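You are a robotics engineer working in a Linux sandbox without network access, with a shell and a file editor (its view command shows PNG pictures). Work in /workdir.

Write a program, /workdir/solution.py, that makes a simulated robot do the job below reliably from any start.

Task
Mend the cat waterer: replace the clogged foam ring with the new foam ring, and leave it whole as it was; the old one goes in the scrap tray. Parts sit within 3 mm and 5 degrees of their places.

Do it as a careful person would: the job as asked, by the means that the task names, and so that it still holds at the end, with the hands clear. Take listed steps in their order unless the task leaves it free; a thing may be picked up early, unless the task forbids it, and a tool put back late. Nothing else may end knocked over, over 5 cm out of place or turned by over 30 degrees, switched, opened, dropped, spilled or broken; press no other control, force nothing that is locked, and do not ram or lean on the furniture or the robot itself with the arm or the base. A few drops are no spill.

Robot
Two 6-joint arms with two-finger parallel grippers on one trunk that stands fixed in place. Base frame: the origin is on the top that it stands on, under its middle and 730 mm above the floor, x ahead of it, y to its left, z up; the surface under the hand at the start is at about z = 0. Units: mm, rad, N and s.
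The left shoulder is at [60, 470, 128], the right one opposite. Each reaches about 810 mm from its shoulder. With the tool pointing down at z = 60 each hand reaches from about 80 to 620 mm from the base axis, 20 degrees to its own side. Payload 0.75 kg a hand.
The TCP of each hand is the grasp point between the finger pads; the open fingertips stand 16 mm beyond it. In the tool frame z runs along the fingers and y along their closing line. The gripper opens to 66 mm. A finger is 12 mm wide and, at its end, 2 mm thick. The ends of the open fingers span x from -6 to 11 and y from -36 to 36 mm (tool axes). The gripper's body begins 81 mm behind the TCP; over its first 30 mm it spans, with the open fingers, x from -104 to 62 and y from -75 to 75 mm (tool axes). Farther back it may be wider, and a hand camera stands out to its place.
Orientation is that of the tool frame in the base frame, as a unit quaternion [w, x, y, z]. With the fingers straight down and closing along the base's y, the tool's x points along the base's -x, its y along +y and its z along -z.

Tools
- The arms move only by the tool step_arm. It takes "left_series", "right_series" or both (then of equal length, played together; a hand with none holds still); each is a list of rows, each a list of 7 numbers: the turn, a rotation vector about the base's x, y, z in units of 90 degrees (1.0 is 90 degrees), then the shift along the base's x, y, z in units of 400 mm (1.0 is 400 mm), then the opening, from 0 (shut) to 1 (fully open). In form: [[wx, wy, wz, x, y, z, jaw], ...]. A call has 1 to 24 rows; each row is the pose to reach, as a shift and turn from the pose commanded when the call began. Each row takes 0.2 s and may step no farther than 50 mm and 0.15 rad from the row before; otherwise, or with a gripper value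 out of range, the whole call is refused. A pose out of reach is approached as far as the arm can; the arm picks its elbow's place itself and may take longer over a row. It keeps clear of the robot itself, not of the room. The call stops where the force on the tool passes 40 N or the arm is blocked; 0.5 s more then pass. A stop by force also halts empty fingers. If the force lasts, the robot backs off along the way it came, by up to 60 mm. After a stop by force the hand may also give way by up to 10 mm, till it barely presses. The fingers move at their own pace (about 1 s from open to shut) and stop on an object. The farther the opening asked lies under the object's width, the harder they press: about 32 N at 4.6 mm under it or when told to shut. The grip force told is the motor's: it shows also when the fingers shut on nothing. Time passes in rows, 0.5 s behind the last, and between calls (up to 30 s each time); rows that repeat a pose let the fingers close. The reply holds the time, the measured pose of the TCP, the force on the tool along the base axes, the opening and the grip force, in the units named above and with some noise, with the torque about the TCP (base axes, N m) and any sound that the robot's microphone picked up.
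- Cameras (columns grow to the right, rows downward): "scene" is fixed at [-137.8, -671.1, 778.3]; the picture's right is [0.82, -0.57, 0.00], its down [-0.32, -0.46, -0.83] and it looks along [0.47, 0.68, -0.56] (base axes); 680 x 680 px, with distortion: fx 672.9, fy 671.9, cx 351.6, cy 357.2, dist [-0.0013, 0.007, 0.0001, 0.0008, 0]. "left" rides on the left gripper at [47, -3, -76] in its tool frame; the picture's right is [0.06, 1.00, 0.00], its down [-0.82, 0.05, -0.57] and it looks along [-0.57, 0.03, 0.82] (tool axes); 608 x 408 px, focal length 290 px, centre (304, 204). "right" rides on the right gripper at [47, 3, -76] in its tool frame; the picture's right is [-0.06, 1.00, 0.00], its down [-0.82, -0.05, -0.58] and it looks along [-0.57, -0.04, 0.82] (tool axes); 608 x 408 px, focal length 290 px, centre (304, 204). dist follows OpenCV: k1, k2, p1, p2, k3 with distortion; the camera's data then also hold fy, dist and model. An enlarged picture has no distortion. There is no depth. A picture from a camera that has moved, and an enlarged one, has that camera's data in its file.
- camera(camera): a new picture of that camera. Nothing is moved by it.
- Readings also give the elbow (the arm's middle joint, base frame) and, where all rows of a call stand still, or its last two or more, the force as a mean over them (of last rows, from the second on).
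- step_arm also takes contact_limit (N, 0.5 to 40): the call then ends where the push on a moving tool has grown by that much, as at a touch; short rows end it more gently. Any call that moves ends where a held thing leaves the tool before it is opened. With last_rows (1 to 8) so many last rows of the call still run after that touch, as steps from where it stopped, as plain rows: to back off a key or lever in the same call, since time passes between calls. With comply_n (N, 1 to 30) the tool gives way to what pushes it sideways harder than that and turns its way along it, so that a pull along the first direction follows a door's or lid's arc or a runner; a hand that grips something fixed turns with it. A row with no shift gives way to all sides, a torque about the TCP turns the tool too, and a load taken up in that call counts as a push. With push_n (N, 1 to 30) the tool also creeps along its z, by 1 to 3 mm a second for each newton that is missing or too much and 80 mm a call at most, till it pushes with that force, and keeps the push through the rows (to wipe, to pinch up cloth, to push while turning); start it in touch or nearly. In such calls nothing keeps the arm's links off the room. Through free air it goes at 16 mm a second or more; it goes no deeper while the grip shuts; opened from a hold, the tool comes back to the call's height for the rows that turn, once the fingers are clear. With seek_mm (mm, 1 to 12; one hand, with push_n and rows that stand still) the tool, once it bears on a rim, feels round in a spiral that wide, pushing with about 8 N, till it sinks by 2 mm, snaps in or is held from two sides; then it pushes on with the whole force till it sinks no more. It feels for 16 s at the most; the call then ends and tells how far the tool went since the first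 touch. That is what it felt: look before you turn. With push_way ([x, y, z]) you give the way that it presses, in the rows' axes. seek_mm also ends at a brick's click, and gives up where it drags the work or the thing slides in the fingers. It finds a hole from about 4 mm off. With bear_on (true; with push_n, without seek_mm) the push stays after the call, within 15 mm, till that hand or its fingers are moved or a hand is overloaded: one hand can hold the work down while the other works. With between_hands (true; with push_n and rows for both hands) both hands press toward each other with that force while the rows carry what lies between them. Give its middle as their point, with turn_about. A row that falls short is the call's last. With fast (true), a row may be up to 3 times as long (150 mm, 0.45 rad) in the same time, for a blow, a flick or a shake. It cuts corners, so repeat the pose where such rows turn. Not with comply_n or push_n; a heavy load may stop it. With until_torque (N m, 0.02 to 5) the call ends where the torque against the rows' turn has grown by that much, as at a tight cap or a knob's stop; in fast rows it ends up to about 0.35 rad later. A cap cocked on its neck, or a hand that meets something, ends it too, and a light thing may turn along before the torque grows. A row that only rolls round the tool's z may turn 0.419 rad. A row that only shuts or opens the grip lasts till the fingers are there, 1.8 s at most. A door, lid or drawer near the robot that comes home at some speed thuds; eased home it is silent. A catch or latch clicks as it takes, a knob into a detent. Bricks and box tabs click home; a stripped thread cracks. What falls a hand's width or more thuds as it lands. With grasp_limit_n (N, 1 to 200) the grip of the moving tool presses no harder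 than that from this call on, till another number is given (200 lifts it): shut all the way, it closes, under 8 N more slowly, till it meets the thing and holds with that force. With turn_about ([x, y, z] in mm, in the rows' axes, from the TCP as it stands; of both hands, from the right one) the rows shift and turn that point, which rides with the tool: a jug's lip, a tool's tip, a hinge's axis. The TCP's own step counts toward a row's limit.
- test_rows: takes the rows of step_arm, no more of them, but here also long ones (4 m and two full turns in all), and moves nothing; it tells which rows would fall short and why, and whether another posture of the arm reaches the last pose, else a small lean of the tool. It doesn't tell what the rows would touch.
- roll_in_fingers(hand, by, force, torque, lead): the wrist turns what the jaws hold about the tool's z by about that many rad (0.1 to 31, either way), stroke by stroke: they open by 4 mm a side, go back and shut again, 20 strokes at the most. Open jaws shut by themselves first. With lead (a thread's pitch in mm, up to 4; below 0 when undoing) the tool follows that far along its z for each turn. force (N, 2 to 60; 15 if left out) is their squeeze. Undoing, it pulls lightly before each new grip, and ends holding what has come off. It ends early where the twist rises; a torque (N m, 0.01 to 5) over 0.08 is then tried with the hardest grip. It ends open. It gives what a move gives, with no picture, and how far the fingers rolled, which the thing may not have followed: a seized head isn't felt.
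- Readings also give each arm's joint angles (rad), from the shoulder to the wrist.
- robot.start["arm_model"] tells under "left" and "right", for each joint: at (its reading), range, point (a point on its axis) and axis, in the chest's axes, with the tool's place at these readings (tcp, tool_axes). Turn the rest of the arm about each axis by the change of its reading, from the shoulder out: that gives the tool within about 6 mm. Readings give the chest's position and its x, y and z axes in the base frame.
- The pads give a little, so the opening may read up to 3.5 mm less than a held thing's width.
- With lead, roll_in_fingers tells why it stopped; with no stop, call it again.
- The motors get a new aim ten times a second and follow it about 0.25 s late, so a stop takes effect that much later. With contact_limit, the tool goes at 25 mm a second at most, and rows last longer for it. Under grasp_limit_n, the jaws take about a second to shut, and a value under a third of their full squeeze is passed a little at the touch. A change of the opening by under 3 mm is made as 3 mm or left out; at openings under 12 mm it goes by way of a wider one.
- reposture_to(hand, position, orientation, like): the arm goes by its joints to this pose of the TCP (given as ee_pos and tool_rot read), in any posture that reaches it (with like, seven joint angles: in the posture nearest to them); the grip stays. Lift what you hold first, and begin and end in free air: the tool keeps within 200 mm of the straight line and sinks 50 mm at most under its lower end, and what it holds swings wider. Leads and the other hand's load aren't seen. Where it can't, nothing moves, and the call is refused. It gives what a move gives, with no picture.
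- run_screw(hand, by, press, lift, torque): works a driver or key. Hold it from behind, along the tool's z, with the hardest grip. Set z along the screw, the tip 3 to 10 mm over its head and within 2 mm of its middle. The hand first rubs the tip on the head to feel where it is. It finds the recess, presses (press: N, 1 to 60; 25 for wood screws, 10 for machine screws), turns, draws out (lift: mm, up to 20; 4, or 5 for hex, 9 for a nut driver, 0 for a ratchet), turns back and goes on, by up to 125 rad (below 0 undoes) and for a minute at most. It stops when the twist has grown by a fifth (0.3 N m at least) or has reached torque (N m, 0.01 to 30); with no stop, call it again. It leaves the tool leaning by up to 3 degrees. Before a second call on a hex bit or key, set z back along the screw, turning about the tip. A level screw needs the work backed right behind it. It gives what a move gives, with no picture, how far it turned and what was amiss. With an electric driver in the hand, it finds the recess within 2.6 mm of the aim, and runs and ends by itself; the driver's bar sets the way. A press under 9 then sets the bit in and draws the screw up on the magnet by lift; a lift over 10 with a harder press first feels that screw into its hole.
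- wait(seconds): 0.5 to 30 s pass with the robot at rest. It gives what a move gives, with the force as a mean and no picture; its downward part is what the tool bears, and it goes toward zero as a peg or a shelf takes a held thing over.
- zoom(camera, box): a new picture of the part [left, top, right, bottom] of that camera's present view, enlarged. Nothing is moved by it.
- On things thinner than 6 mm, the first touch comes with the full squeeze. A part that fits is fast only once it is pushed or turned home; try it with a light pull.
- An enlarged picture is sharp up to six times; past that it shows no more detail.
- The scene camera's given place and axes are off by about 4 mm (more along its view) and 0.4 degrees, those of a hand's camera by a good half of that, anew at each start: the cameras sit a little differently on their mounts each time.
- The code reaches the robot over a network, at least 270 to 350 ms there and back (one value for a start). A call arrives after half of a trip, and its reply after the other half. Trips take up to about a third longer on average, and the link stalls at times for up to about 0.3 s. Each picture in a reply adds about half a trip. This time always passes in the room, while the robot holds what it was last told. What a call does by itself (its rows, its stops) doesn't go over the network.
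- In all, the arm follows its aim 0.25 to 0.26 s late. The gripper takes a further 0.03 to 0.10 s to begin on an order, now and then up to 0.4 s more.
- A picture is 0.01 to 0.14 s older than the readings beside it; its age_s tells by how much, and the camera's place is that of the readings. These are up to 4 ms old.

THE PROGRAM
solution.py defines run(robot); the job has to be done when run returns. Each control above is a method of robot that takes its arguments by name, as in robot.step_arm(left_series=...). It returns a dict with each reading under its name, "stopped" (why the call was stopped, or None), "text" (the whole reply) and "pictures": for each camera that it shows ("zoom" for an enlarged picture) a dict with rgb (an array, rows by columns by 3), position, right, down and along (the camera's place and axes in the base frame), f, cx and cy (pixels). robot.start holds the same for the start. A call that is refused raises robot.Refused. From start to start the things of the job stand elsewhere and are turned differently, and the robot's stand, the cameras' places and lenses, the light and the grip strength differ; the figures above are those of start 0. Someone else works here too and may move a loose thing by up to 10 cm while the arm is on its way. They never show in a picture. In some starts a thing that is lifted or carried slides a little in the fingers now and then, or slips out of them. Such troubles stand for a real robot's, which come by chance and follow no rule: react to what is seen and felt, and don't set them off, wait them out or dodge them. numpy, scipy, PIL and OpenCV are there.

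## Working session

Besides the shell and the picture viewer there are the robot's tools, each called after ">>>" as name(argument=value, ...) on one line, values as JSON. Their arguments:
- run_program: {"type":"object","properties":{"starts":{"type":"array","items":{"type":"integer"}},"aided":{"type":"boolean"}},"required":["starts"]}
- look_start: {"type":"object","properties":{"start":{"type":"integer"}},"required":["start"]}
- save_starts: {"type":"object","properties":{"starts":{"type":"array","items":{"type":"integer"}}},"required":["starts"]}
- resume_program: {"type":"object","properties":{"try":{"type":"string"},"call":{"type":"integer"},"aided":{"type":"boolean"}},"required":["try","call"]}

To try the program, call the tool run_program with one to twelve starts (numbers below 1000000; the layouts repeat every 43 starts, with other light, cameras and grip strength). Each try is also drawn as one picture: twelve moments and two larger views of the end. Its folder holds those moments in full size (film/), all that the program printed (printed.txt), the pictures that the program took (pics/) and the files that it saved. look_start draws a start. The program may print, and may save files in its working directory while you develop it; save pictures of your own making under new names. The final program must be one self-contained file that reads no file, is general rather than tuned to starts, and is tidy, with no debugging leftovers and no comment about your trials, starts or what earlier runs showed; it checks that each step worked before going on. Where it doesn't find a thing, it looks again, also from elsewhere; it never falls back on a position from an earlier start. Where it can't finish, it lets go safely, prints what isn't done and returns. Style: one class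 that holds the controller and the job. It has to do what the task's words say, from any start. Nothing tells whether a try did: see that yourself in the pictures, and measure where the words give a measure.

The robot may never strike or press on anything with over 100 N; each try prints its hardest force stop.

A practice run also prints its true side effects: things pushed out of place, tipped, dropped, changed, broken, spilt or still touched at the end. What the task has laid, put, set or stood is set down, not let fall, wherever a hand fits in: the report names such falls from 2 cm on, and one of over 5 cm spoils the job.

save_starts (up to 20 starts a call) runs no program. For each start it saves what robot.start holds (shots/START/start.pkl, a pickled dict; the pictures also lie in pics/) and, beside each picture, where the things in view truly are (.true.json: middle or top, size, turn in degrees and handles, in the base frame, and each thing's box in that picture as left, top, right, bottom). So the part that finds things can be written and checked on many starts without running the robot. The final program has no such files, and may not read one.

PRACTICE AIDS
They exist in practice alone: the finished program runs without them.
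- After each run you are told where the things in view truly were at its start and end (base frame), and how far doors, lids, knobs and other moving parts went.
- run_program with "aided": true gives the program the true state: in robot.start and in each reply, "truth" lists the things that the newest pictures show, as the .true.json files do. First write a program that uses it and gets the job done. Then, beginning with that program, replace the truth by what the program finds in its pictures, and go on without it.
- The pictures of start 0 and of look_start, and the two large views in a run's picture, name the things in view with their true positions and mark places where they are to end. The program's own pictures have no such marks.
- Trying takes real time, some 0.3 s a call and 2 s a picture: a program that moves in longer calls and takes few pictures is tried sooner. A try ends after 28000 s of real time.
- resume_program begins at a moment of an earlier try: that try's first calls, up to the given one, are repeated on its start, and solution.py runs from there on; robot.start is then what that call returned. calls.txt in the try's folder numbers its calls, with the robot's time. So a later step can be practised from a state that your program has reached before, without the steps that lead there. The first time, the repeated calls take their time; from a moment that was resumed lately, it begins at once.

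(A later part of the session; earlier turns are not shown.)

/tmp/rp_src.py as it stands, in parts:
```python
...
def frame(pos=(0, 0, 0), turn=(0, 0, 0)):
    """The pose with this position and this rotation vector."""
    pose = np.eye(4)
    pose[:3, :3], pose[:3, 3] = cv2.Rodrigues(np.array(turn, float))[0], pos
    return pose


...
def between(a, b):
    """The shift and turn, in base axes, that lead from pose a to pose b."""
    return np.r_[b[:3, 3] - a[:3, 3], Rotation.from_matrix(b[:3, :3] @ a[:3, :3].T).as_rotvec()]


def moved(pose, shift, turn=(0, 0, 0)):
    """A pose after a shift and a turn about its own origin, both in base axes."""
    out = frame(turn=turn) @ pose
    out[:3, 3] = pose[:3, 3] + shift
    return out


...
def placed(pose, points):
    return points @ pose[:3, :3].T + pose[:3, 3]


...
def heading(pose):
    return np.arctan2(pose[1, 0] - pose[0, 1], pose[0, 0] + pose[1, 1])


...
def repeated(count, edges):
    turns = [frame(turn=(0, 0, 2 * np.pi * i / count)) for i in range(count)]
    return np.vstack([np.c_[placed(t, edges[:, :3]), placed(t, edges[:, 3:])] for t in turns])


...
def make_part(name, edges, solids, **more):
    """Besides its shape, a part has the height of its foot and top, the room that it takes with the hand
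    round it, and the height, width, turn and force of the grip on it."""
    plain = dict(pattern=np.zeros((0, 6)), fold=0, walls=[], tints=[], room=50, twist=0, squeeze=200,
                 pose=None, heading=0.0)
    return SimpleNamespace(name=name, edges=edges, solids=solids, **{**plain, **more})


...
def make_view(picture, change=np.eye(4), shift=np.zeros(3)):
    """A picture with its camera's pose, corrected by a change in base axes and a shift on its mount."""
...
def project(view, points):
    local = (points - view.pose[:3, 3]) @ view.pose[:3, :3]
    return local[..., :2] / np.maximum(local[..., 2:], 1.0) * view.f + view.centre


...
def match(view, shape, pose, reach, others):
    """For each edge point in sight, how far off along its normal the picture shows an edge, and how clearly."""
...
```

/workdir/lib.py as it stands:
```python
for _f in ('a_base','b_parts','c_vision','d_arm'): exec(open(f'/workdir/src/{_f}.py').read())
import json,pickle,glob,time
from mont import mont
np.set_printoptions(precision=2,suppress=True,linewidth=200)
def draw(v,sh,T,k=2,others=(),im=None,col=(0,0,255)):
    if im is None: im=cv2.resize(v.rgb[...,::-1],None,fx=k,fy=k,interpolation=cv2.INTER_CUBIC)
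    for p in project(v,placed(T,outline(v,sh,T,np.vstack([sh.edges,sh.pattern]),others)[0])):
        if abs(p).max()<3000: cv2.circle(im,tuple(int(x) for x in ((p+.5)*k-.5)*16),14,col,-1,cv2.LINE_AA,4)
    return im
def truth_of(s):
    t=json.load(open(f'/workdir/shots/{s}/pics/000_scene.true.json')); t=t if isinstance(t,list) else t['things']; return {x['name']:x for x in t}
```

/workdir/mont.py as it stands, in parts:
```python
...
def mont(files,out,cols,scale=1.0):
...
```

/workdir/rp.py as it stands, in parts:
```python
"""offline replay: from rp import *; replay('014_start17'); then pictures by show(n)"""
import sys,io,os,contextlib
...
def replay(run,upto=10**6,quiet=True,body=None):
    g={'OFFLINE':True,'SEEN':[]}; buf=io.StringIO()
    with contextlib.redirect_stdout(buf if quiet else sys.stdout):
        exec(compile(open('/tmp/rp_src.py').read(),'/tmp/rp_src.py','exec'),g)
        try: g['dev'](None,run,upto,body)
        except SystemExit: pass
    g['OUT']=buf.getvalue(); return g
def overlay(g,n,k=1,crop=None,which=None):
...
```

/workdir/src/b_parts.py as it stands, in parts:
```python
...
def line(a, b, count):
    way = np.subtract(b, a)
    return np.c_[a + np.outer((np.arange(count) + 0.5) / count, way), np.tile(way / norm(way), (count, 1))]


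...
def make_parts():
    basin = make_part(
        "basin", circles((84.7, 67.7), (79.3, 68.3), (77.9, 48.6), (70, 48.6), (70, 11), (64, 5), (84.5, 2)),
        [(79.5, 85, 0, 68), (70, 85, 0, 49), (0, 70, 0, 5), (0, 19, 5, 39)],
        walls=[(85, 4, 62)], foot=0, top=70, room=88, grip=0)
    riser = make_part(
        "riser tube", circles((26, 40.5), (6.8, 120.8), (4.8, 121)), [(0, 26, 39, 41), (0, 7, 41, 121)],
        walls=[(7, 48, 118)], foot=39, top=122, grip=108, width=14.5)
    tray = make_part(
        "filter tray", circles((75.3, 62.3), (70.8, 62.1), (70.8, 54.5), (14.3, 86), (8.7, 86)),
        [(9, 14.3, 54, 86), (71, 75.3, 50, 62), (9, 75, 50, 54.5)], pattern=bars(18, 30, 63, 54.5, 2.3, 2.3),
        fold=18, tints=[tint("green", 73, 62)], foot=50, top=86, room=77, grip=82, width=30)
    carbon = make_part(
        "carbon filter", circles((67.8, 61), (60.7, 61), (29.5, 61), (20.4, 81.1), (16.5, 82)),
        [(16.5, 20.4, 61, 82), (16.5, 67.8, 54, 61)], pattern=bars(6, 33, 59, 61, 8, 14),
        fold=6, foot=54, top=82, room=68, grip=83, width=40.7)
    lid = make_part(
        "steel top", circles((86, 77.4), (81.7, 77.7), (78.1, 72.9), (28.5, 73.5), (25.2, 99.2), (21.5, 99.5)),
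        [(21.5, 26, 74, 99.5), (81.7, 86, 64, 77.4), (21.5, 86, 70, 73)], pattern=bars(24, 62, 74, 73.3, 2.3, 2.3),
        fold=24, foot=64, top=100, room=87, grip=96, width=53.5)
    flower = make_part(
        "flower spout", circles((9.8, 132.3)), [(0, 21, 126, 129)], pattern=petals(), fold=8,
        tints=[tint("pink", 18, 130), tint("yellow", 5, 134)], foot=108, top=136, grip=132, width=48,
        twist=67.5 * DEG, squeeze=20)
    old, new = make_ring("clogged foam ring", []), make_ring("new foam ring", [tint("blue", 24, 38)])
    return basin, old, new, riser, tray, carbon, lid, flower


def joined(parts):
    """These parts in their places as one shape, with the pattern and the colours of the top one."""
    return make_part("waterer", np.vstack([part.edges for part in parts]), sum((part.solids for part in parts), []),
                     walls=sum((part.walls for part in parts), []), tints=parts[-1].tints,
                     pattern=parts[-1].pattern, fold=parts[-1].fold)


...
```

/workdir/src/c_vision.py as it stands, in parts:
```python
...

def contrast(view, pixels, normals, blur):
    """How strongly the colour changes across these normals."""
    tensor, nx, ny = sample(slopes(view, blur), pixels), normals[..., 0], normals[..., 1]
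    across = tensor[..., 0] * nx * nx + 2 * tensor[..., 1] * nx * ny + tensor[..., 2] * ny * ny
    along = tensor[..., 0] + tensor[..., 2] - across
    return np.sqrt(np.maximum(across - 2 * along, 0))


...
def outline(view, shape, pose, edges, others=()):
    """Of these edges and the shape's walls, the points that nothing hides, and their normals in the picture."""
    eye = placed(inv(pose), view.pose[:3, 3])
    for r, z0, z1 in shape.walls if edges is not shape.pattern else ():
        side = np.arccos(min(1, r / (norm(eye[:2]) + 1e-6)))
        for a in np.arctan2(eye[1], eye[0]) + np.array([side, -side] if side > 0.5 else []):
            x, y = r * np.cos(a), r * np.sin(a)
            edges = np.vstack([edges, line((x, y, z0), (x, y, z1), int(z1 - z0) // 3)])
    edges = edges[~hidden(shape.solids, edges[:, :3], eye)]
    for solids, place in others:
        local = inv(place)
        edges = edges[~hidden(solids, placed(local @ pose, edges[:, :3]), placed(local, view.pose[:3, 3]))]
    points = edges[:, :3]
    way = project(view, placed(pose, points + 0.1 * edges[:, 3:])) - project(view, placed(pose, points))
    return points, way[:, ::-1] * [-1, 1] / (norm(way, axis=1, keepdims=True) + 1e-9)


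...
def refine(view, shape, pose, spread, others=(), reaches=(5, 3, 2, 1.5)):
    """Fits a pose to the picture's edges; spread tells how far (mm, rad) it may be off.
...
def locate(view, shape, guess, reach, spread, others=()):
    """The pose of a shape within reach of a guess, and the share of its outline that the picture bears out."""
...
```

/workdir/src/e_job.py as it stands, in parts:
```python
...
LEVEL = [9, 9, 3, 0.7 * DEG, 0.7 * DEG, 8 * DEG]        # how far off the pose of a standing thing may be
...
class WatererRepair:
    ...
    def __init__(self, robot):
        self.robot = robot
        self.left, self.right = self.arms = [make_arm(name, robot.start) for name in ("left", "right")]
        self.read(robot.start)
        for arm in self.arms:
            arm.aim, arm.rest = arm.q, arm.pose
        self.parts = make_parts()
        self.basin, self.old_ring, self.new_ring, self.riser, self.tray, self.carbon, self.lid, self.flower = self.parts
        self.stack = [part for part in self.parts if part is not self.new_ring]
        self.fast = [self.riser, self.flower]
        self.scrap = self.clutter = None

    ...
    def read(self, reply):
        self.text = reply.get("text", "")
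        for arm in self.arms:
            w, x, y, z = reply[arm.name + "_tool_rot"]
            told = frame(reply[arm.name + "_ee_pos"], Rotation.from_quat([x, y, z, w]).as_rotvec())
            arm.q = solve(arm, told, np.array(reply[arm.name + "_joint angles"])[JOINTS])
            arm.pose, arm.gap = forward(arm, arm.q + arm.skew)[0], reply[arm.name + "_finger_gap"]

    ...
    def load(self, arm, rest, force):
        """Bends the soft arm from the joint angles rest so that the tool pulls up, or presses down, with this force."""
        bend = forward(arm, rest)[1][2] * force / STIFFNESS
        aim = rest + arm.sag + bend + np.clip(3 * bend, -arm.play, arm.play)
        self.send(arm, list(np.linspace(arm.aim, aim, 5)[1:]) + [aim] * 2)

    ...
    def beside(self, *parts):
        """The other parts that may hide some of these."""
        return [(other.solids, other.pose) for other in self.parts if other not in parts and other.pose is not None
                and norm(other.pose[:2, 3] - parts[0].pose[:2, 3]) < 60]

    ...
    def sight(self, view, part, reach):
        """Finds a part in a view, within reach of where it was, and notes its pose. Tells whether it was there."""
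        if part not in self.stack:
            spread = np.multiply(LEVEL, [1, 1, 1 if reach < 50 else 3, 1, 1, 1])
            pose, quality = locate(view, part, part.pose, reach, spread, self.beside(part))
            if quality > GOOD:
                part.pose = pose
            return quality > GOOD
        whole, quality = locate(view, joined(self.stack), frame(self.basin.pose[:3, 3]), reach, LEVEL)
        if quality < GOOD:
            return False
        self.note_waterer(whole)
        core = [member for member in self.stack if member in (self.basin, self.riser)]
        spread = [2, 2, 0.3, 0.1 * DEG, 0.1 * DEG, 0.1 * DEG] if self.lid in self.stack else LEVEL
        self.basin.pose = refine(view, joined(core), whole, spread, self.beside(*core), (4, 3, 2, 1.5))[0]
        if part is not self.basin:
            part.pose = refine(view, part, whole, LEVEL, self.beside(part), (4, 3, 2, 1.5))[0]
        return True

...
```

View /workdir/m.png

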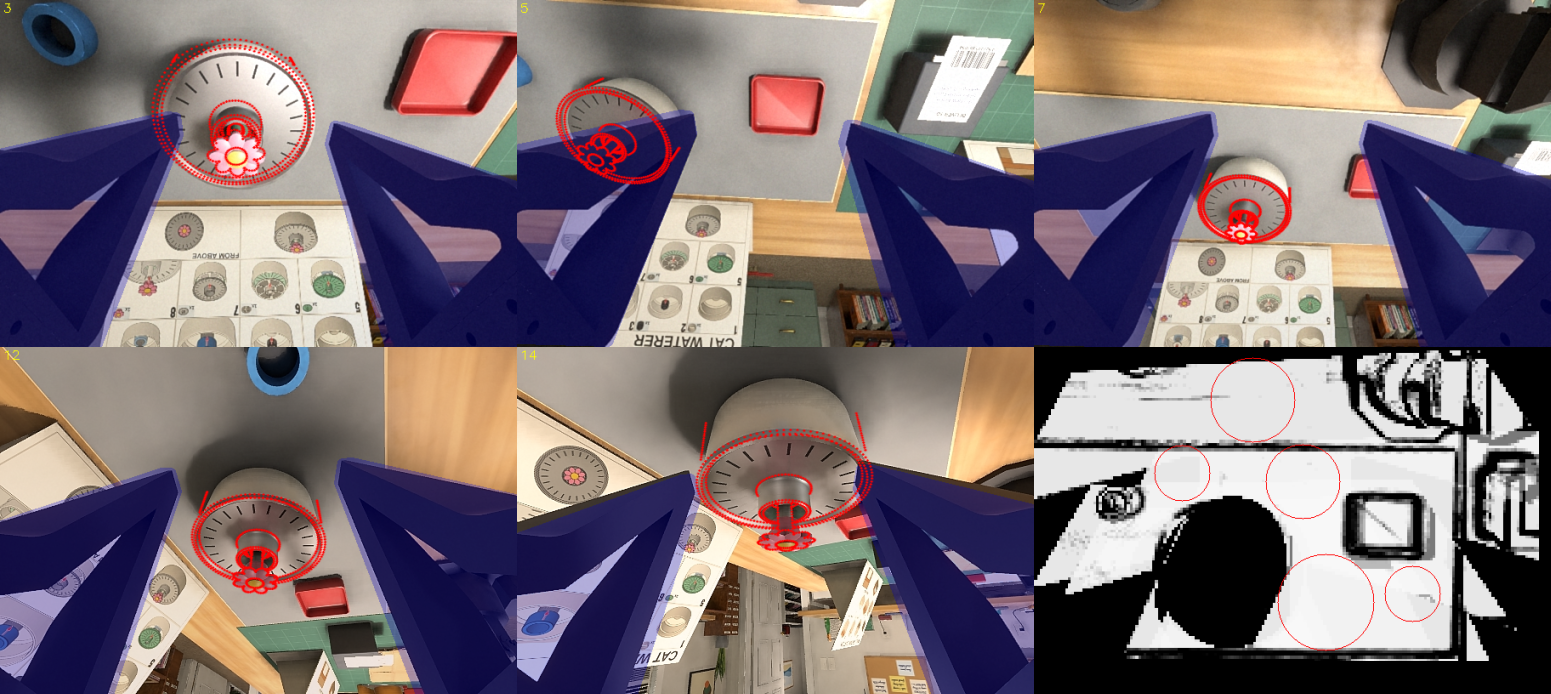

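```bash
cd /workdir && python3 - <<'E'
p='/workdir/src/c_vision.py'; s=open(p).read()
s=s.replace("""    for r, z0, z1 in shape.walls if edges is not shape.pattern else ():
        side = np.arccos(min(1, r / (norm(eye[:2]) + 1e-6)))
        for a in np.arctan2(eye[1], eye[0]) + np.array([side, -side] if side > 0.5 else []):
            x, y = r * np.cos(a), r * np.sin(a)
            edges = np.vstack([edges, line((x, y, z0), (x, y, z1), int(z1 - z0) // 3)])
""","""    for r, z0, z1 in shape.walls if edges is not shape.pattern else ():
        side = np.arccos(min(1, r / (norm(eye[:2]) + 1e-6)))
        for a in np.arctan2(eye[1], eye[0]) + np.array([side, -side] if side > 0.5 else []):
            x, y = r * np.cos(a), r * np.sin(a)
            edges = np.vstack([edges, line((x, y, z0), (x, y, z1), int(z1 - z0) // 3)])
""")
open(p,'w').write(s)
p='/workdir/src/b_parts.py'; s=open(p).read()
s=s.replace(""", (64, 5), (84.5, 2)),
        [(79.5, 85, 0, 68), (70, 85, 0, 49), (0, 70, 0, 5), (0, 19, 5, 39)],
        walls=[(85, 4, 62)], foot""",""", (64, 5), (79, 3)),
        [(79.5, 84, 49, 68), (70, 79, 0, 49), (0, 70, 0, 5), (0, 19, 5, 39)], foot""")
s=s.replace('''    """These parts in their places as one shape, with the pattern and the colours of the top one."""
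''','''    """These parts in their places as one shape, with the colours of the top one and the pattern of the top disc."""
    disc = max(reversed(parts), key=lambda part: part.fold > 0 and part.room > 60)
''').replace("pattern=parts[-1].pattern, fold=parts[-1].fold)","pattern=disc.pattern, fold=disc.fold)")
open(p,'w').write(s)
p='/workdir/src/e_job.py'; s=open(p).read()
s=s.replace("part.pose = refine(view, part, whole, LEVEL, self.beside(part), (4, 3, 2, 1.5))[0]","part.pose = locate(view, part, frame(whole[:3, 3]), 3, LEVEL, self.beside(part))[0]")
open(p,'w').write(s)
E
python3 - <<'E'
from rp import *
g=replay('014_start17'); J=g['JOB']; print('\n'.join(l[:110] for l in g['OUT'].split('\n') if 'see l' in l and 'finger' not in l)); print(J.left.skew*1e3,J.right.skew*1e3)
for n in (7,12,14):
    m,v,sh,T,q,a,kw=[e for e in g['SEEN'] if e[0]==n][-1]; eye=g['placed'](g['inv'](T),v.pose[:3,3]); out=[]
    for z in (0,2,4,6):
        best=[]
        for r in np.arange(72,88,.5):
            e=g['circles']((r,z)); e=e[(e[:,:2]@eye[:2])/np.linalg.norm(eye[:2])>r*.6]; s=g['make_part']('x',e,[]); P,N=g['outline'](v,s,T,e); best.append((g['contrast'](v,g['project'](v,g['placed'](T,P)),N,.8).mean(),r))
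        out.append((z,max(best)[1],round(float(max(best)[0]),3)))
    print(n,out)
mont([overlay(g,n,3,c,which=[-1]) for n,c in ((12,(200,120,400,290)),(14,(200,30,420,250)))],'m.png',2,1)
E
```

```text
1   see locate waterer [356.4 144.5  13.5] [ 0.4 -0.   2.3] q 0.58 err [-3.6 -5.8  4.5] true yaw -90.0 tilt 0
1   see locate new foam ring [275.1 -40.5  -0.5] [ 0.1 -0.   0. ] q 0.81 err [-1.9 -1.5 -3.5] true yaw 26.0 ti
3   see locate waterer [344.2 145.5  11.2] [-2.1  2.6  1.7] q 0.71 err [-14.3  -3.2   2.1] true yaw -90.0 tilt
3   see locate waterer [344.1 145.5  11.2] [-2.2  2.6 -0.5] q 0.64 err [-14.3  -3.2   2.2] true yaw -90.0 tilt
5   see locate waterer [357.1 148.    9. ] [-0.  0.  0.] q 0.00 err [-2.9 -2.   0. ] true yaw -90.0 tilt 0
5   see locate waterer [357.1 148.    9. ] [-0.  0.  0.] q 0.00 err [-2.9 -2.   0. ] true yaw -90.0 tilt 0
7   see locate waterer [354.8 149.4  12.4] [-0.3 -1.2  1.4] q 0.46 err [-6.  -0.5  3.4] true yaw -90.0 tilt 0
7   see locate waterer [353.5 149.9  14. ] [-0.1 -1.6  1.5] q 0.47 err [-7.5 -0.1  5. ] true yaw -90.0 tilt 0
9   see locate waterer [354.1 151.    7.8] [-0.   0.3 -0.5] q 0.78 err [-5.7  1.  -1.2] true yaw -90.0 tilt 0
9   see locate waterer [354.1 151.    7.8] [-0.   0.3 -0.5] q 0.78 err [-5.7  1.  -1.2] true yaw -90.0 tilt 0
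12   see locate waterer [355.6 141.4  18.2] [ 2.7  1.1 -5.8] q 0.42 err [ -3.7 -10.3   9.1] true yaw -90.0 til
12   see locate waterer [355.6 149.1  14.4] [ 4.9  2.2 -4.8] q 0.49 err [-3.1 -3.9  5.3] true yaw -90.0 tilt 0
14   see locate waterer [350.6 158.1   4.3] [-0.1  0.2  0.9] q 0.39 err [-9.3  8.1 -4.7] true yaw -90.0 tilt 0
14   see locate waterer [350.6 158.5   3.2] [-0.2  0.5 -0.4] q 0.40 err [-9.1  8.6 -5.8] true yaw -90.0 tilt 0
[ 32.7  -6.   23.7 -59.7 -15.3 -18.5] [  45.    74.5 -124.5  -70.1   92.6  -23.4]
7 [(0, np.float64(76.5), 0.054), (2, np.float64(77.0), 0.056), (4, np.float64(78.0), 0.058), (6, np.float64(79.0), 0.058)]
12 [(0, np.float64(77.5), 0.141), (2, np.float64(78.5), 0.144), (4, np.float64(79.0), 0.147), (6, np.float64(80.0), 0.147)]
14 [(0, np.float64(77.0), 0.133), (2, np.float64(78.5), 0.146), (4, np.float64(79.5), 0.159), (6, np.float64(80.5), 0.159)]
```

View /workdir/m.png

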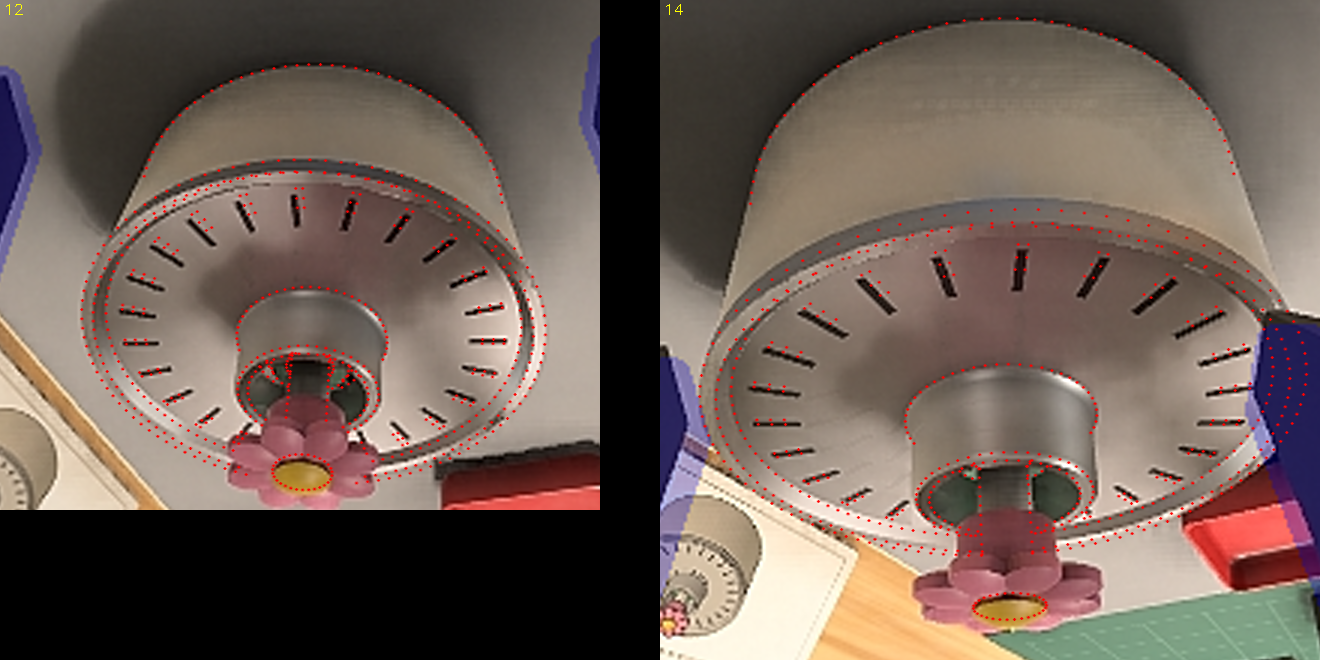

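```bash
cd /workdir && cat > ba3.py <<'E'
exec(open('lib.py').read())
def ba(V,make,p,fixed,rounds=(4,3,2.5,2,1.5),tiltw=0,prior=.1):
    p=np.array(p,float); free=np.ones(len(p),bool); free[list(fixed)]=False; nf=free.sum(); p0=p.copy(); T0=[e[1].copy() for e in V]; pts=lambda s:np.vstack([s.edges,s.pattern])[:,:3]
    for rng in rounds:
        sh=make(p); sh.walls=(); A=pts(sh); M=[]
        for v,T,oth in V:
            P,n,off,w=match(v,sh,T,rng*(v.f/290)**.5,oth); idx=np.array([np.abs(A-x).sum(1).argmin() for x in P]); M.append((idx,n,(project(v,placed(T,P))*n).sum(1)+off,w))
        J=[]
        for i in np.nonzero(free)[0]: q=p.copy(); q[i]+=.01; J.append((pts(make(q))-A)/.01)
        J=np.array(J)
        def f(x):
            B=A+np.tensordot(x[:nf],J,1); out=[]
            for k,((v,T,_),(idx,n,t,w)) in enumerate(zip(V,M)):
                y=x[nf+6*k:nf+6*k+6]; T=moved(T,y[:3],y[3:]/100); out+=[w*((project(v,placed(T,B[idx]))*n).sum(1)-t)*(290/v.f)**.5,y[5:]*.1,between(T,T0[k])[3:5]*tiltw]
            return np.concatenate(out+[(p[free]+x[:nf]-p0[free])*prior])
        o=least_squares(f,np.zeros(nf+6*len(V)),loss='cauchy',f_scale=rng/5,max_nfev=8); p[free]+=o.x[:nf]
        for k,e in enumerate(V): y=o.x[nf+6*k:nf+6*k+6]; e[1]=moved(e[1],y[:3],y[3:]/100)
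    print('  p',p.round(1).tolist()); sh=make(p)
    print('  ',' | '.join('%s %s q%.2f'%(T[:3,3].round(1),np.degrees([-T[1,2],T[0,2]]).round(1),refine(v,sh,T,[9,9,3,.02,.02,.1],oth,reaches=(1.5,))[1]) for v,T,oth in V))
    return sh,p
def circ(c,n=None): return np.vstack([repeated(90 if r>40 else 40,np.array([[r,0,z,0,1,0.]])) for r,z in np.reshape(c,(-1,2))])
def sbars(count,r0,r1,z0,z1,w0,w1): return repeated(count,np.vstack([line((r0,s*w0,z0),(r1,s*w1,z1),3) for s in (-.5,.5)]))
def pet(rc,a,b,z):
    t=np.linspace(-1.7,1.7,11); return repeated(8,np.c_[rc+a*np.cos(t),b*np.sin(t),0*t+z,-1.2*np.sin(t),np.cos(t),0*t])
E
cat > b5.py <<'E'
import rp; g=rp.replay('014_start17')
exec(open('ba3.py').read())
V=[]
def make(p):
    return make_part('w',circ(p[:16]),[(21.5,25,74,99),(81.7,86,64,p[1]),(21.5,86,62,66),(0,79,0,64),(0,21,126,129),(0,12,108,126)],pattern=np.vstack([sbars(24,62,74,p[16],p[17],p[18],p[18]),pet(*p[19:23])]),fold=24)
p=[86,72, 81.7,73.5, 78.1,69.5, 28.5,74, 25.2,99.2, 21.5,99.5, 79,3, 9.8,132.3, 71,70,2.3, 18,8.6,7.1,129.3]
sh=make(np.array(p,float))
for n in (3,7,9,12,14):
    m,v,s,T,q,a,kw=[e for e in g['SEEN'] if e[0]==n][-1]; T=frame(T[:3,3]) if n!=3 else T@frame(turn=(0,0,-heading(T)))
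    T,q=locate(v,sh,T,8,[9,9,8,.05,.05,.1]); V.append([v,T,()]); print(n,q)
L=pickle.load(open('runs/010_start6/log.pkl','rb'))
for i,C in ((3,(360,200)),(-1,(360,200)),(-3,(360,200))):
    x=[x for t,x in L if 'left' in x.get('pictures',{})][i]; v=make_view(x['pictures']['left']); v.free=(cv2.erode(cv2.GaussianBlur(v.rgb.max(2),(0,0),4),np.ones((9,9)))>55).astype(np.float32)
    T,q=locate(v,sh,frame((*C,9),np.radians([-.2,3.3,0])),30,[9,9,8,.05,.05,.1]); V.append([v,T,()]); print(q)
sh,p=ba(V,make,p,(0,11))
mont([draw(V[i][0],sh,V[i][1],3)[c[1]*3:c[3]*3,c[0]*3:c[2]*3] for i,c in ((3,(200,120,400,290)),(4,(200,70,420,250)))],'m.png',2,1)
E
python3 b5.py
```

```text
3 0.44690373159944446
7 0.5404710216290987
9 0.5570414189580664
12 0.46671088042279024
14 0.4637486085570102
0.5067876701475206
0.558097485397689
0.5636295508321427
  p [86.0, 76.9, 81.7, 77.3, 78.0, 72.7, 28.4, 74.3, 25.1, 99.7, 21.4, 99.5, 78.2, 4.0, 9.7, 132.7, 73.6, 73.3, 2.4, 17.8, 8.6, 7.0, 129.7]
   [354.  151.9  10. ] [-0.1 -0.2] q0.79 | [353.9 151.2  12. ] [-0.4 -1.7] q0.50 | [353.6 151.9   9.1] [-0.1 -0.1] q0.78 | [354.  146.2  14.4] [2.3 3.6] q0.63 | [346.8 151.7   6.4] [-1.6  1.4] q0.46 | [352.2 204.   10.6] [-0.2  3.2] q0.81 | [351.2 204.   11.2] [-0.2  3.2] q0.82 | [351.5 204.1  11.1] [-0.2  3.1] q0.81
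```

View /workdir/m.png

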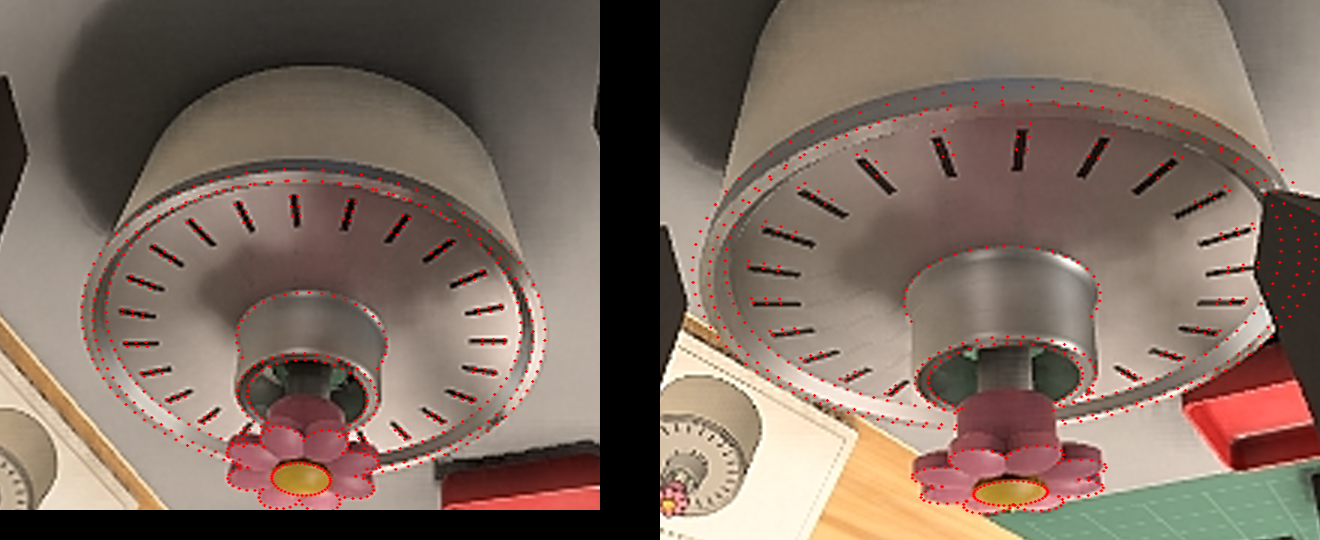

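```bash
cd /workdir && python3 - <<'E'
exec(open('ba3.py').read())
f='runs/006_start17/pics/005_zoom'; p=json.load(open(f+'.json')); print({k:v for k,v in p.items() if k!='rgb'})
im=cv2.imread(f+'.png'); im=cv2.resize(im,None,fx=2,fy=2,interpolation=cv2.INTER_CUBIC); cv2.imwrite('m.png',im)
E
```

```text
{'position': [314.2, -154.9, 121.0], 'right': [-0.9756, 0.2138, 0.0501], 'down': [0.0671, 0.0734, 0.9951], 'along': [0.209, 0.9742, -0.0859], 'f': 854.4, 'cx': 250.9, 'cy': 192.2, 'age_s': 0.024}
```

View /workdir/m.png

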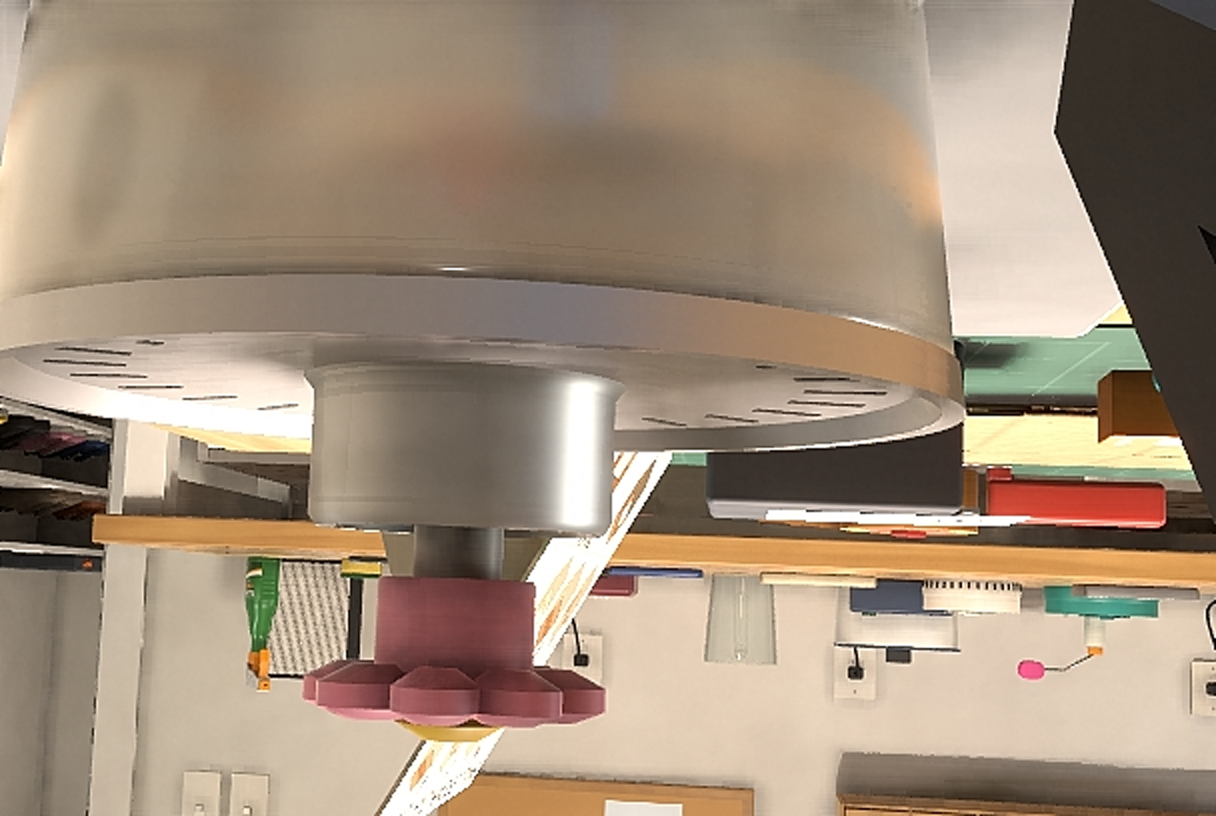

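```bash
cd /workdir && ls && cat build.sh && cat src/a_base.py src/b_parts.py
```

```text
__pycache__
an.py
arm.py
b1.py
b2.py
b3.py
b4.py
b5.py
ba.py
ba2.py
ba3.py
build.sh
devlib.py
devlib2.py
exp.py
explib.py
f1.py
f2.py
final.py
fr.py
g1.py
g2.py
geo.py
lib.py
m.png
mont.py
pics
rp.py
runs
shots
solution.py
src
start0
summ.py
t_scene.py
vis.py
#!/bin/bash
# usage: build.sh [final | 'python tail']
cd /workdir
cat src/a_base.py src/b_parts.py src/c_vision.py src/d_arm.py src/e_job.py > final.py
if [ "$1" = final ]; then cp final.py solution.py; else cat final.py src/z_dev.py > solution.py; echo "${1:-def run(robot): dev(robot)}" >> solution.py; fi
python3 -m py_compile solution.py
from types import SimpleNamespace

import cv2
import numpy as np
from numpy.linalg import inv, norm
from scipy.optimize import least_squares
from scipy.spatial.transform import Rotation

DEG = np.pi / 180
PAD = 3.0   # the middle of the finger pads lies this far along the tool's x from the TCP


# ---------------------------------------------------------------- poses (4 x 4 matrices)

def frame(pos=(0, 0, 0), turn=(0, 0, 0)):
    """The pose with this position and this rotation vector."""
    pose = np.eye(4)
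    pose[:3, :3], pose[:3, 3] = cv2.Rodrigues(np.array(turn, float))[0], pos
    return pose


def frame_of_axes(pos, axes):
    """The pose with this position and these x, y and z axes."""
    return frame(pos, Rotation.from_matrix(np.transpose(axes)).as_rotvec())


def between(a, b):
    """The shift and turn, in base axes, that lead from pose a to pose b."""
    return np.r_[b[:3, 3] - a[:3, 3], Rotation.from_matrix(b[:3, :3] @ a[:3, :3].T).as_rotvec()]


def moved(pose, shift, turn=(0, 0, 0)):
    """A pose after a shift and a turn about its own origin, both in base axes."""
    out = frame(turn=turn) @ pose
    out[:3, 3] = pose[:3, 3] + shift
    return out


def at_height(pose, z):
    return moved(pose, (0, 0, z - pose[2, 3]))


def placed(pose, points):
    return points @ pose[:3, :3].T + pose[:3, 3]


def tilt(pose):
    return np.arccos(np.clip(pose[2, 2], -1, 1))


def heading(pose):
    return np.arctan2(pose[1, 0] - pose[0, 1], pose[0, 0] + pose[1, 1])


def hand_pose(pos, yaw=0.0, lean=0.0):
    """A tool pose with the fingers down, or leaning toward the direction yaw."""
    return frame(pos, (0, 0, yaw)) @ frame(turn=(0, np.pi - lean, 0))


def grid(*axes):
    return np.stack(np.meshgrid(*axes, indexing="ij"), -1).reshape(-1, len(axes))


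def span(reach, step):
    count = int(np.ceil(reach / step))
    return np.linspace(-reach, reach, 2 * count + 1)


# ---------------------------------------------------------------- the parts
# Heights count from the basin's foot with the waterer whole, so a part in its place has the basin's pose.
# Edges are rows of a point and a direction; solids are rings (r0, r1, z0, z1); walls are (r, z0, z1).

COLOURS = {"pink": (335, 28, 0.10), "yellow": (50, 18, 0.35), "green": (145, 35, 0.16),  # hue, width, least saturation
           "blue": (212, 22, 0.40), "red": (357, 16, 0.45)}


def line(a, b, count):
    way = np.subtract(b, a)
    return np.c_[a + np.outer((np.arange(count) + 0.5) / count, way), np.tile(way / norm(way), (count, 1))]


def repeated(count, edges):
    turns = [frame(turn=(0, 0, 2 * np.pi * i / count)) for i in range(count)]
    return np.vstack([np.c_[placed(t, edges[:, :3]), placed(t, edges[:, 3:])] for t in turns])


def circles(*rings):
    return np.vstack([repeated(int(np.clip(2 * r, 30, 110)), np.array([[r, 0, z, 0, 1, 0.0]])) for r, z in rings])


def bars(count, r0, r1, z, inner, outer):
    return repeated(count, np.vstack([line((r0, s * inner, z), (r1, s * outer, z), 3) for s in (-0.5, 0.5)]))


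def petals():
    a = np.linspace(-1.7, 1.7, 11)
    return repeated(8, np.c_[18 + 8.6 * np.cos(a), 7.1 * np.sin(a), 0 * a + 129.3, -1.2 * np.sin(a), np.cos(a), 0 * a])


def tint(name, r, z):
    return name, circles((r, z))[::3, :3]


def make_part(name, edges, solids, **more):
    """Besides its shape, a part has the height of its foot and top, the room that it takes with the hand
    round it, and the height, width, turn and force of the grip on it."""
    plain = dict(pattern=np.zeros((0, 6)), fold=0, walls=[], tints=[], room=50, twist=0, squeeze=200,
                 pose=None, heading=0.0)
    return SimpleNamespace(name=name, edges=edges, solids=solids, **{**plain, **more})


def make_ring(name, tints):
    return make_part(name, circles((27.8, 38), (19.7, 38), (28, 6.5)), [(20, 28, 6, 38)], walls=[(28, 6, 38)],
                     tints=tints, foot=6, top=38, grip=36, width=55, squeeze=5)


def make_parts():
    basin = make_part(
        "basin", circles((84.7, 67.7), (79.3, 68.3), (77.9, 48.6), (70, 48.6), (70, 11), (64, 5), (79, 3)),
        [(79.5, 84, 49, 68), (70, 79, 0, 49), (0, 70, 0, 5), (0, 19, 5, 39)], foot=0, top=70, room=88, grip=0)
    riser = make_part(
        "riser tube", circles((26, 40.5), (6.8, 120.8), (4.8, 121)), [(0, 26, 39, 41), (0, 7, 41, 121)],
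        walls=[(7, 48, 118)], foot=39, top=122, grip=108, width=14.5)
    tray = make_part(
        "filter tray", circles((75.3, 62.3), (70.8, 62.1), (70.8, 54.5), (14.3, 86), (8.7, 86)),
        [(9, 14.3, 54, 86), (71, 75.3, 50, 62), (9, 75, 50, 54.5)], pattern=bars(18, 30, 63, 54.5, 2.3, 2.3),
        fold=18, tints=[tint("green", 73, 62)], foot=50, top=86, room=77, grip=82, width=30)
    carbon = make_part(
        "carbon filter", circles((67.8, 61), (60.7, 61), (29.5, 61), (20.4, 81.1), (16.5, 82)),
        [(16.5, 20.4, 61, 82), (16.5, 67.8, 54, 61)], pattern=bars(6, 33, 59, 61, 8, 14),
        fold=6, foot=54, top=82, room=68, grip=83, width=40.7)
    lid = make_part(
        "steel top", circles((86, 77.4), (81.7, 77.7), (78.1, 72.9), (28.5, 73.5), (25.2, 99.2), (21.5, 99.5)),
        [(21.5, 26, 74, 99.5), (81.7, 86, 64, 77.4), (21.5, 86, 70, 73)], pattern=bars(24, 62, 74, 73.3, 2.3, 2.3),
        fold=24, foot=64, top=100, room=87, grip=96, width=53.5)
    flower = make_part(
        "flower spout", circles((9.8, 132.3)), [(0, 21, 126, 129)], pattern=petals(), fold=8,
        tints=[tint("pink", 18, 130), tint("yellow", 5, 134)], foot=108, top=136, grip=132, width=48,
        twist=67.5 * DEG, squeeze=20)
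    old, new = make_ring("clogged foam ring", []), make_ring("new foam ring", [tint("blue", 24, 38)])
    return basin, old, new, riser, tray, carbon, lid, flower


def joined(parts):
    """These parts in their places as one shape, with the colours of the top one and the pattern of the top disc."""
    disc = max(reversed(parts), key=lambda part: part.fold > 0 and part.room > 60)
    return make_part("waterer", np.vstack([part.edges for part in parts]), sum((part.solids for part in parts), []),
                     walls=sum((part.walls for part in parts), []), tints=parts[-1].tints,
                     pattern=disc.pattern, fold=disc.fold)


def finger(side, gap, length):
    """Corners of a finger's end and of its cross-section some way back, in the tool frame."""
    return np.array([[PAD + x * (4.6 + 0.19 * back), side * (gap / 2 + out * (4.2 + 0.44 * back)), 16 - back]
                     for back in (0, length) for x, out in ((-1, 0), (1, 0), (1, 1), (-1, 1))])


def fingertips(gap):
    ends = [finger(side, gap, 20) for side in (-1, 1)]
    return make_part("fingertips", np.vstack([line(c[a], c[b], 8) for c in ends
                                              for a, b in ((0, 1), (0, 4), (2, 6))]), [])
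```

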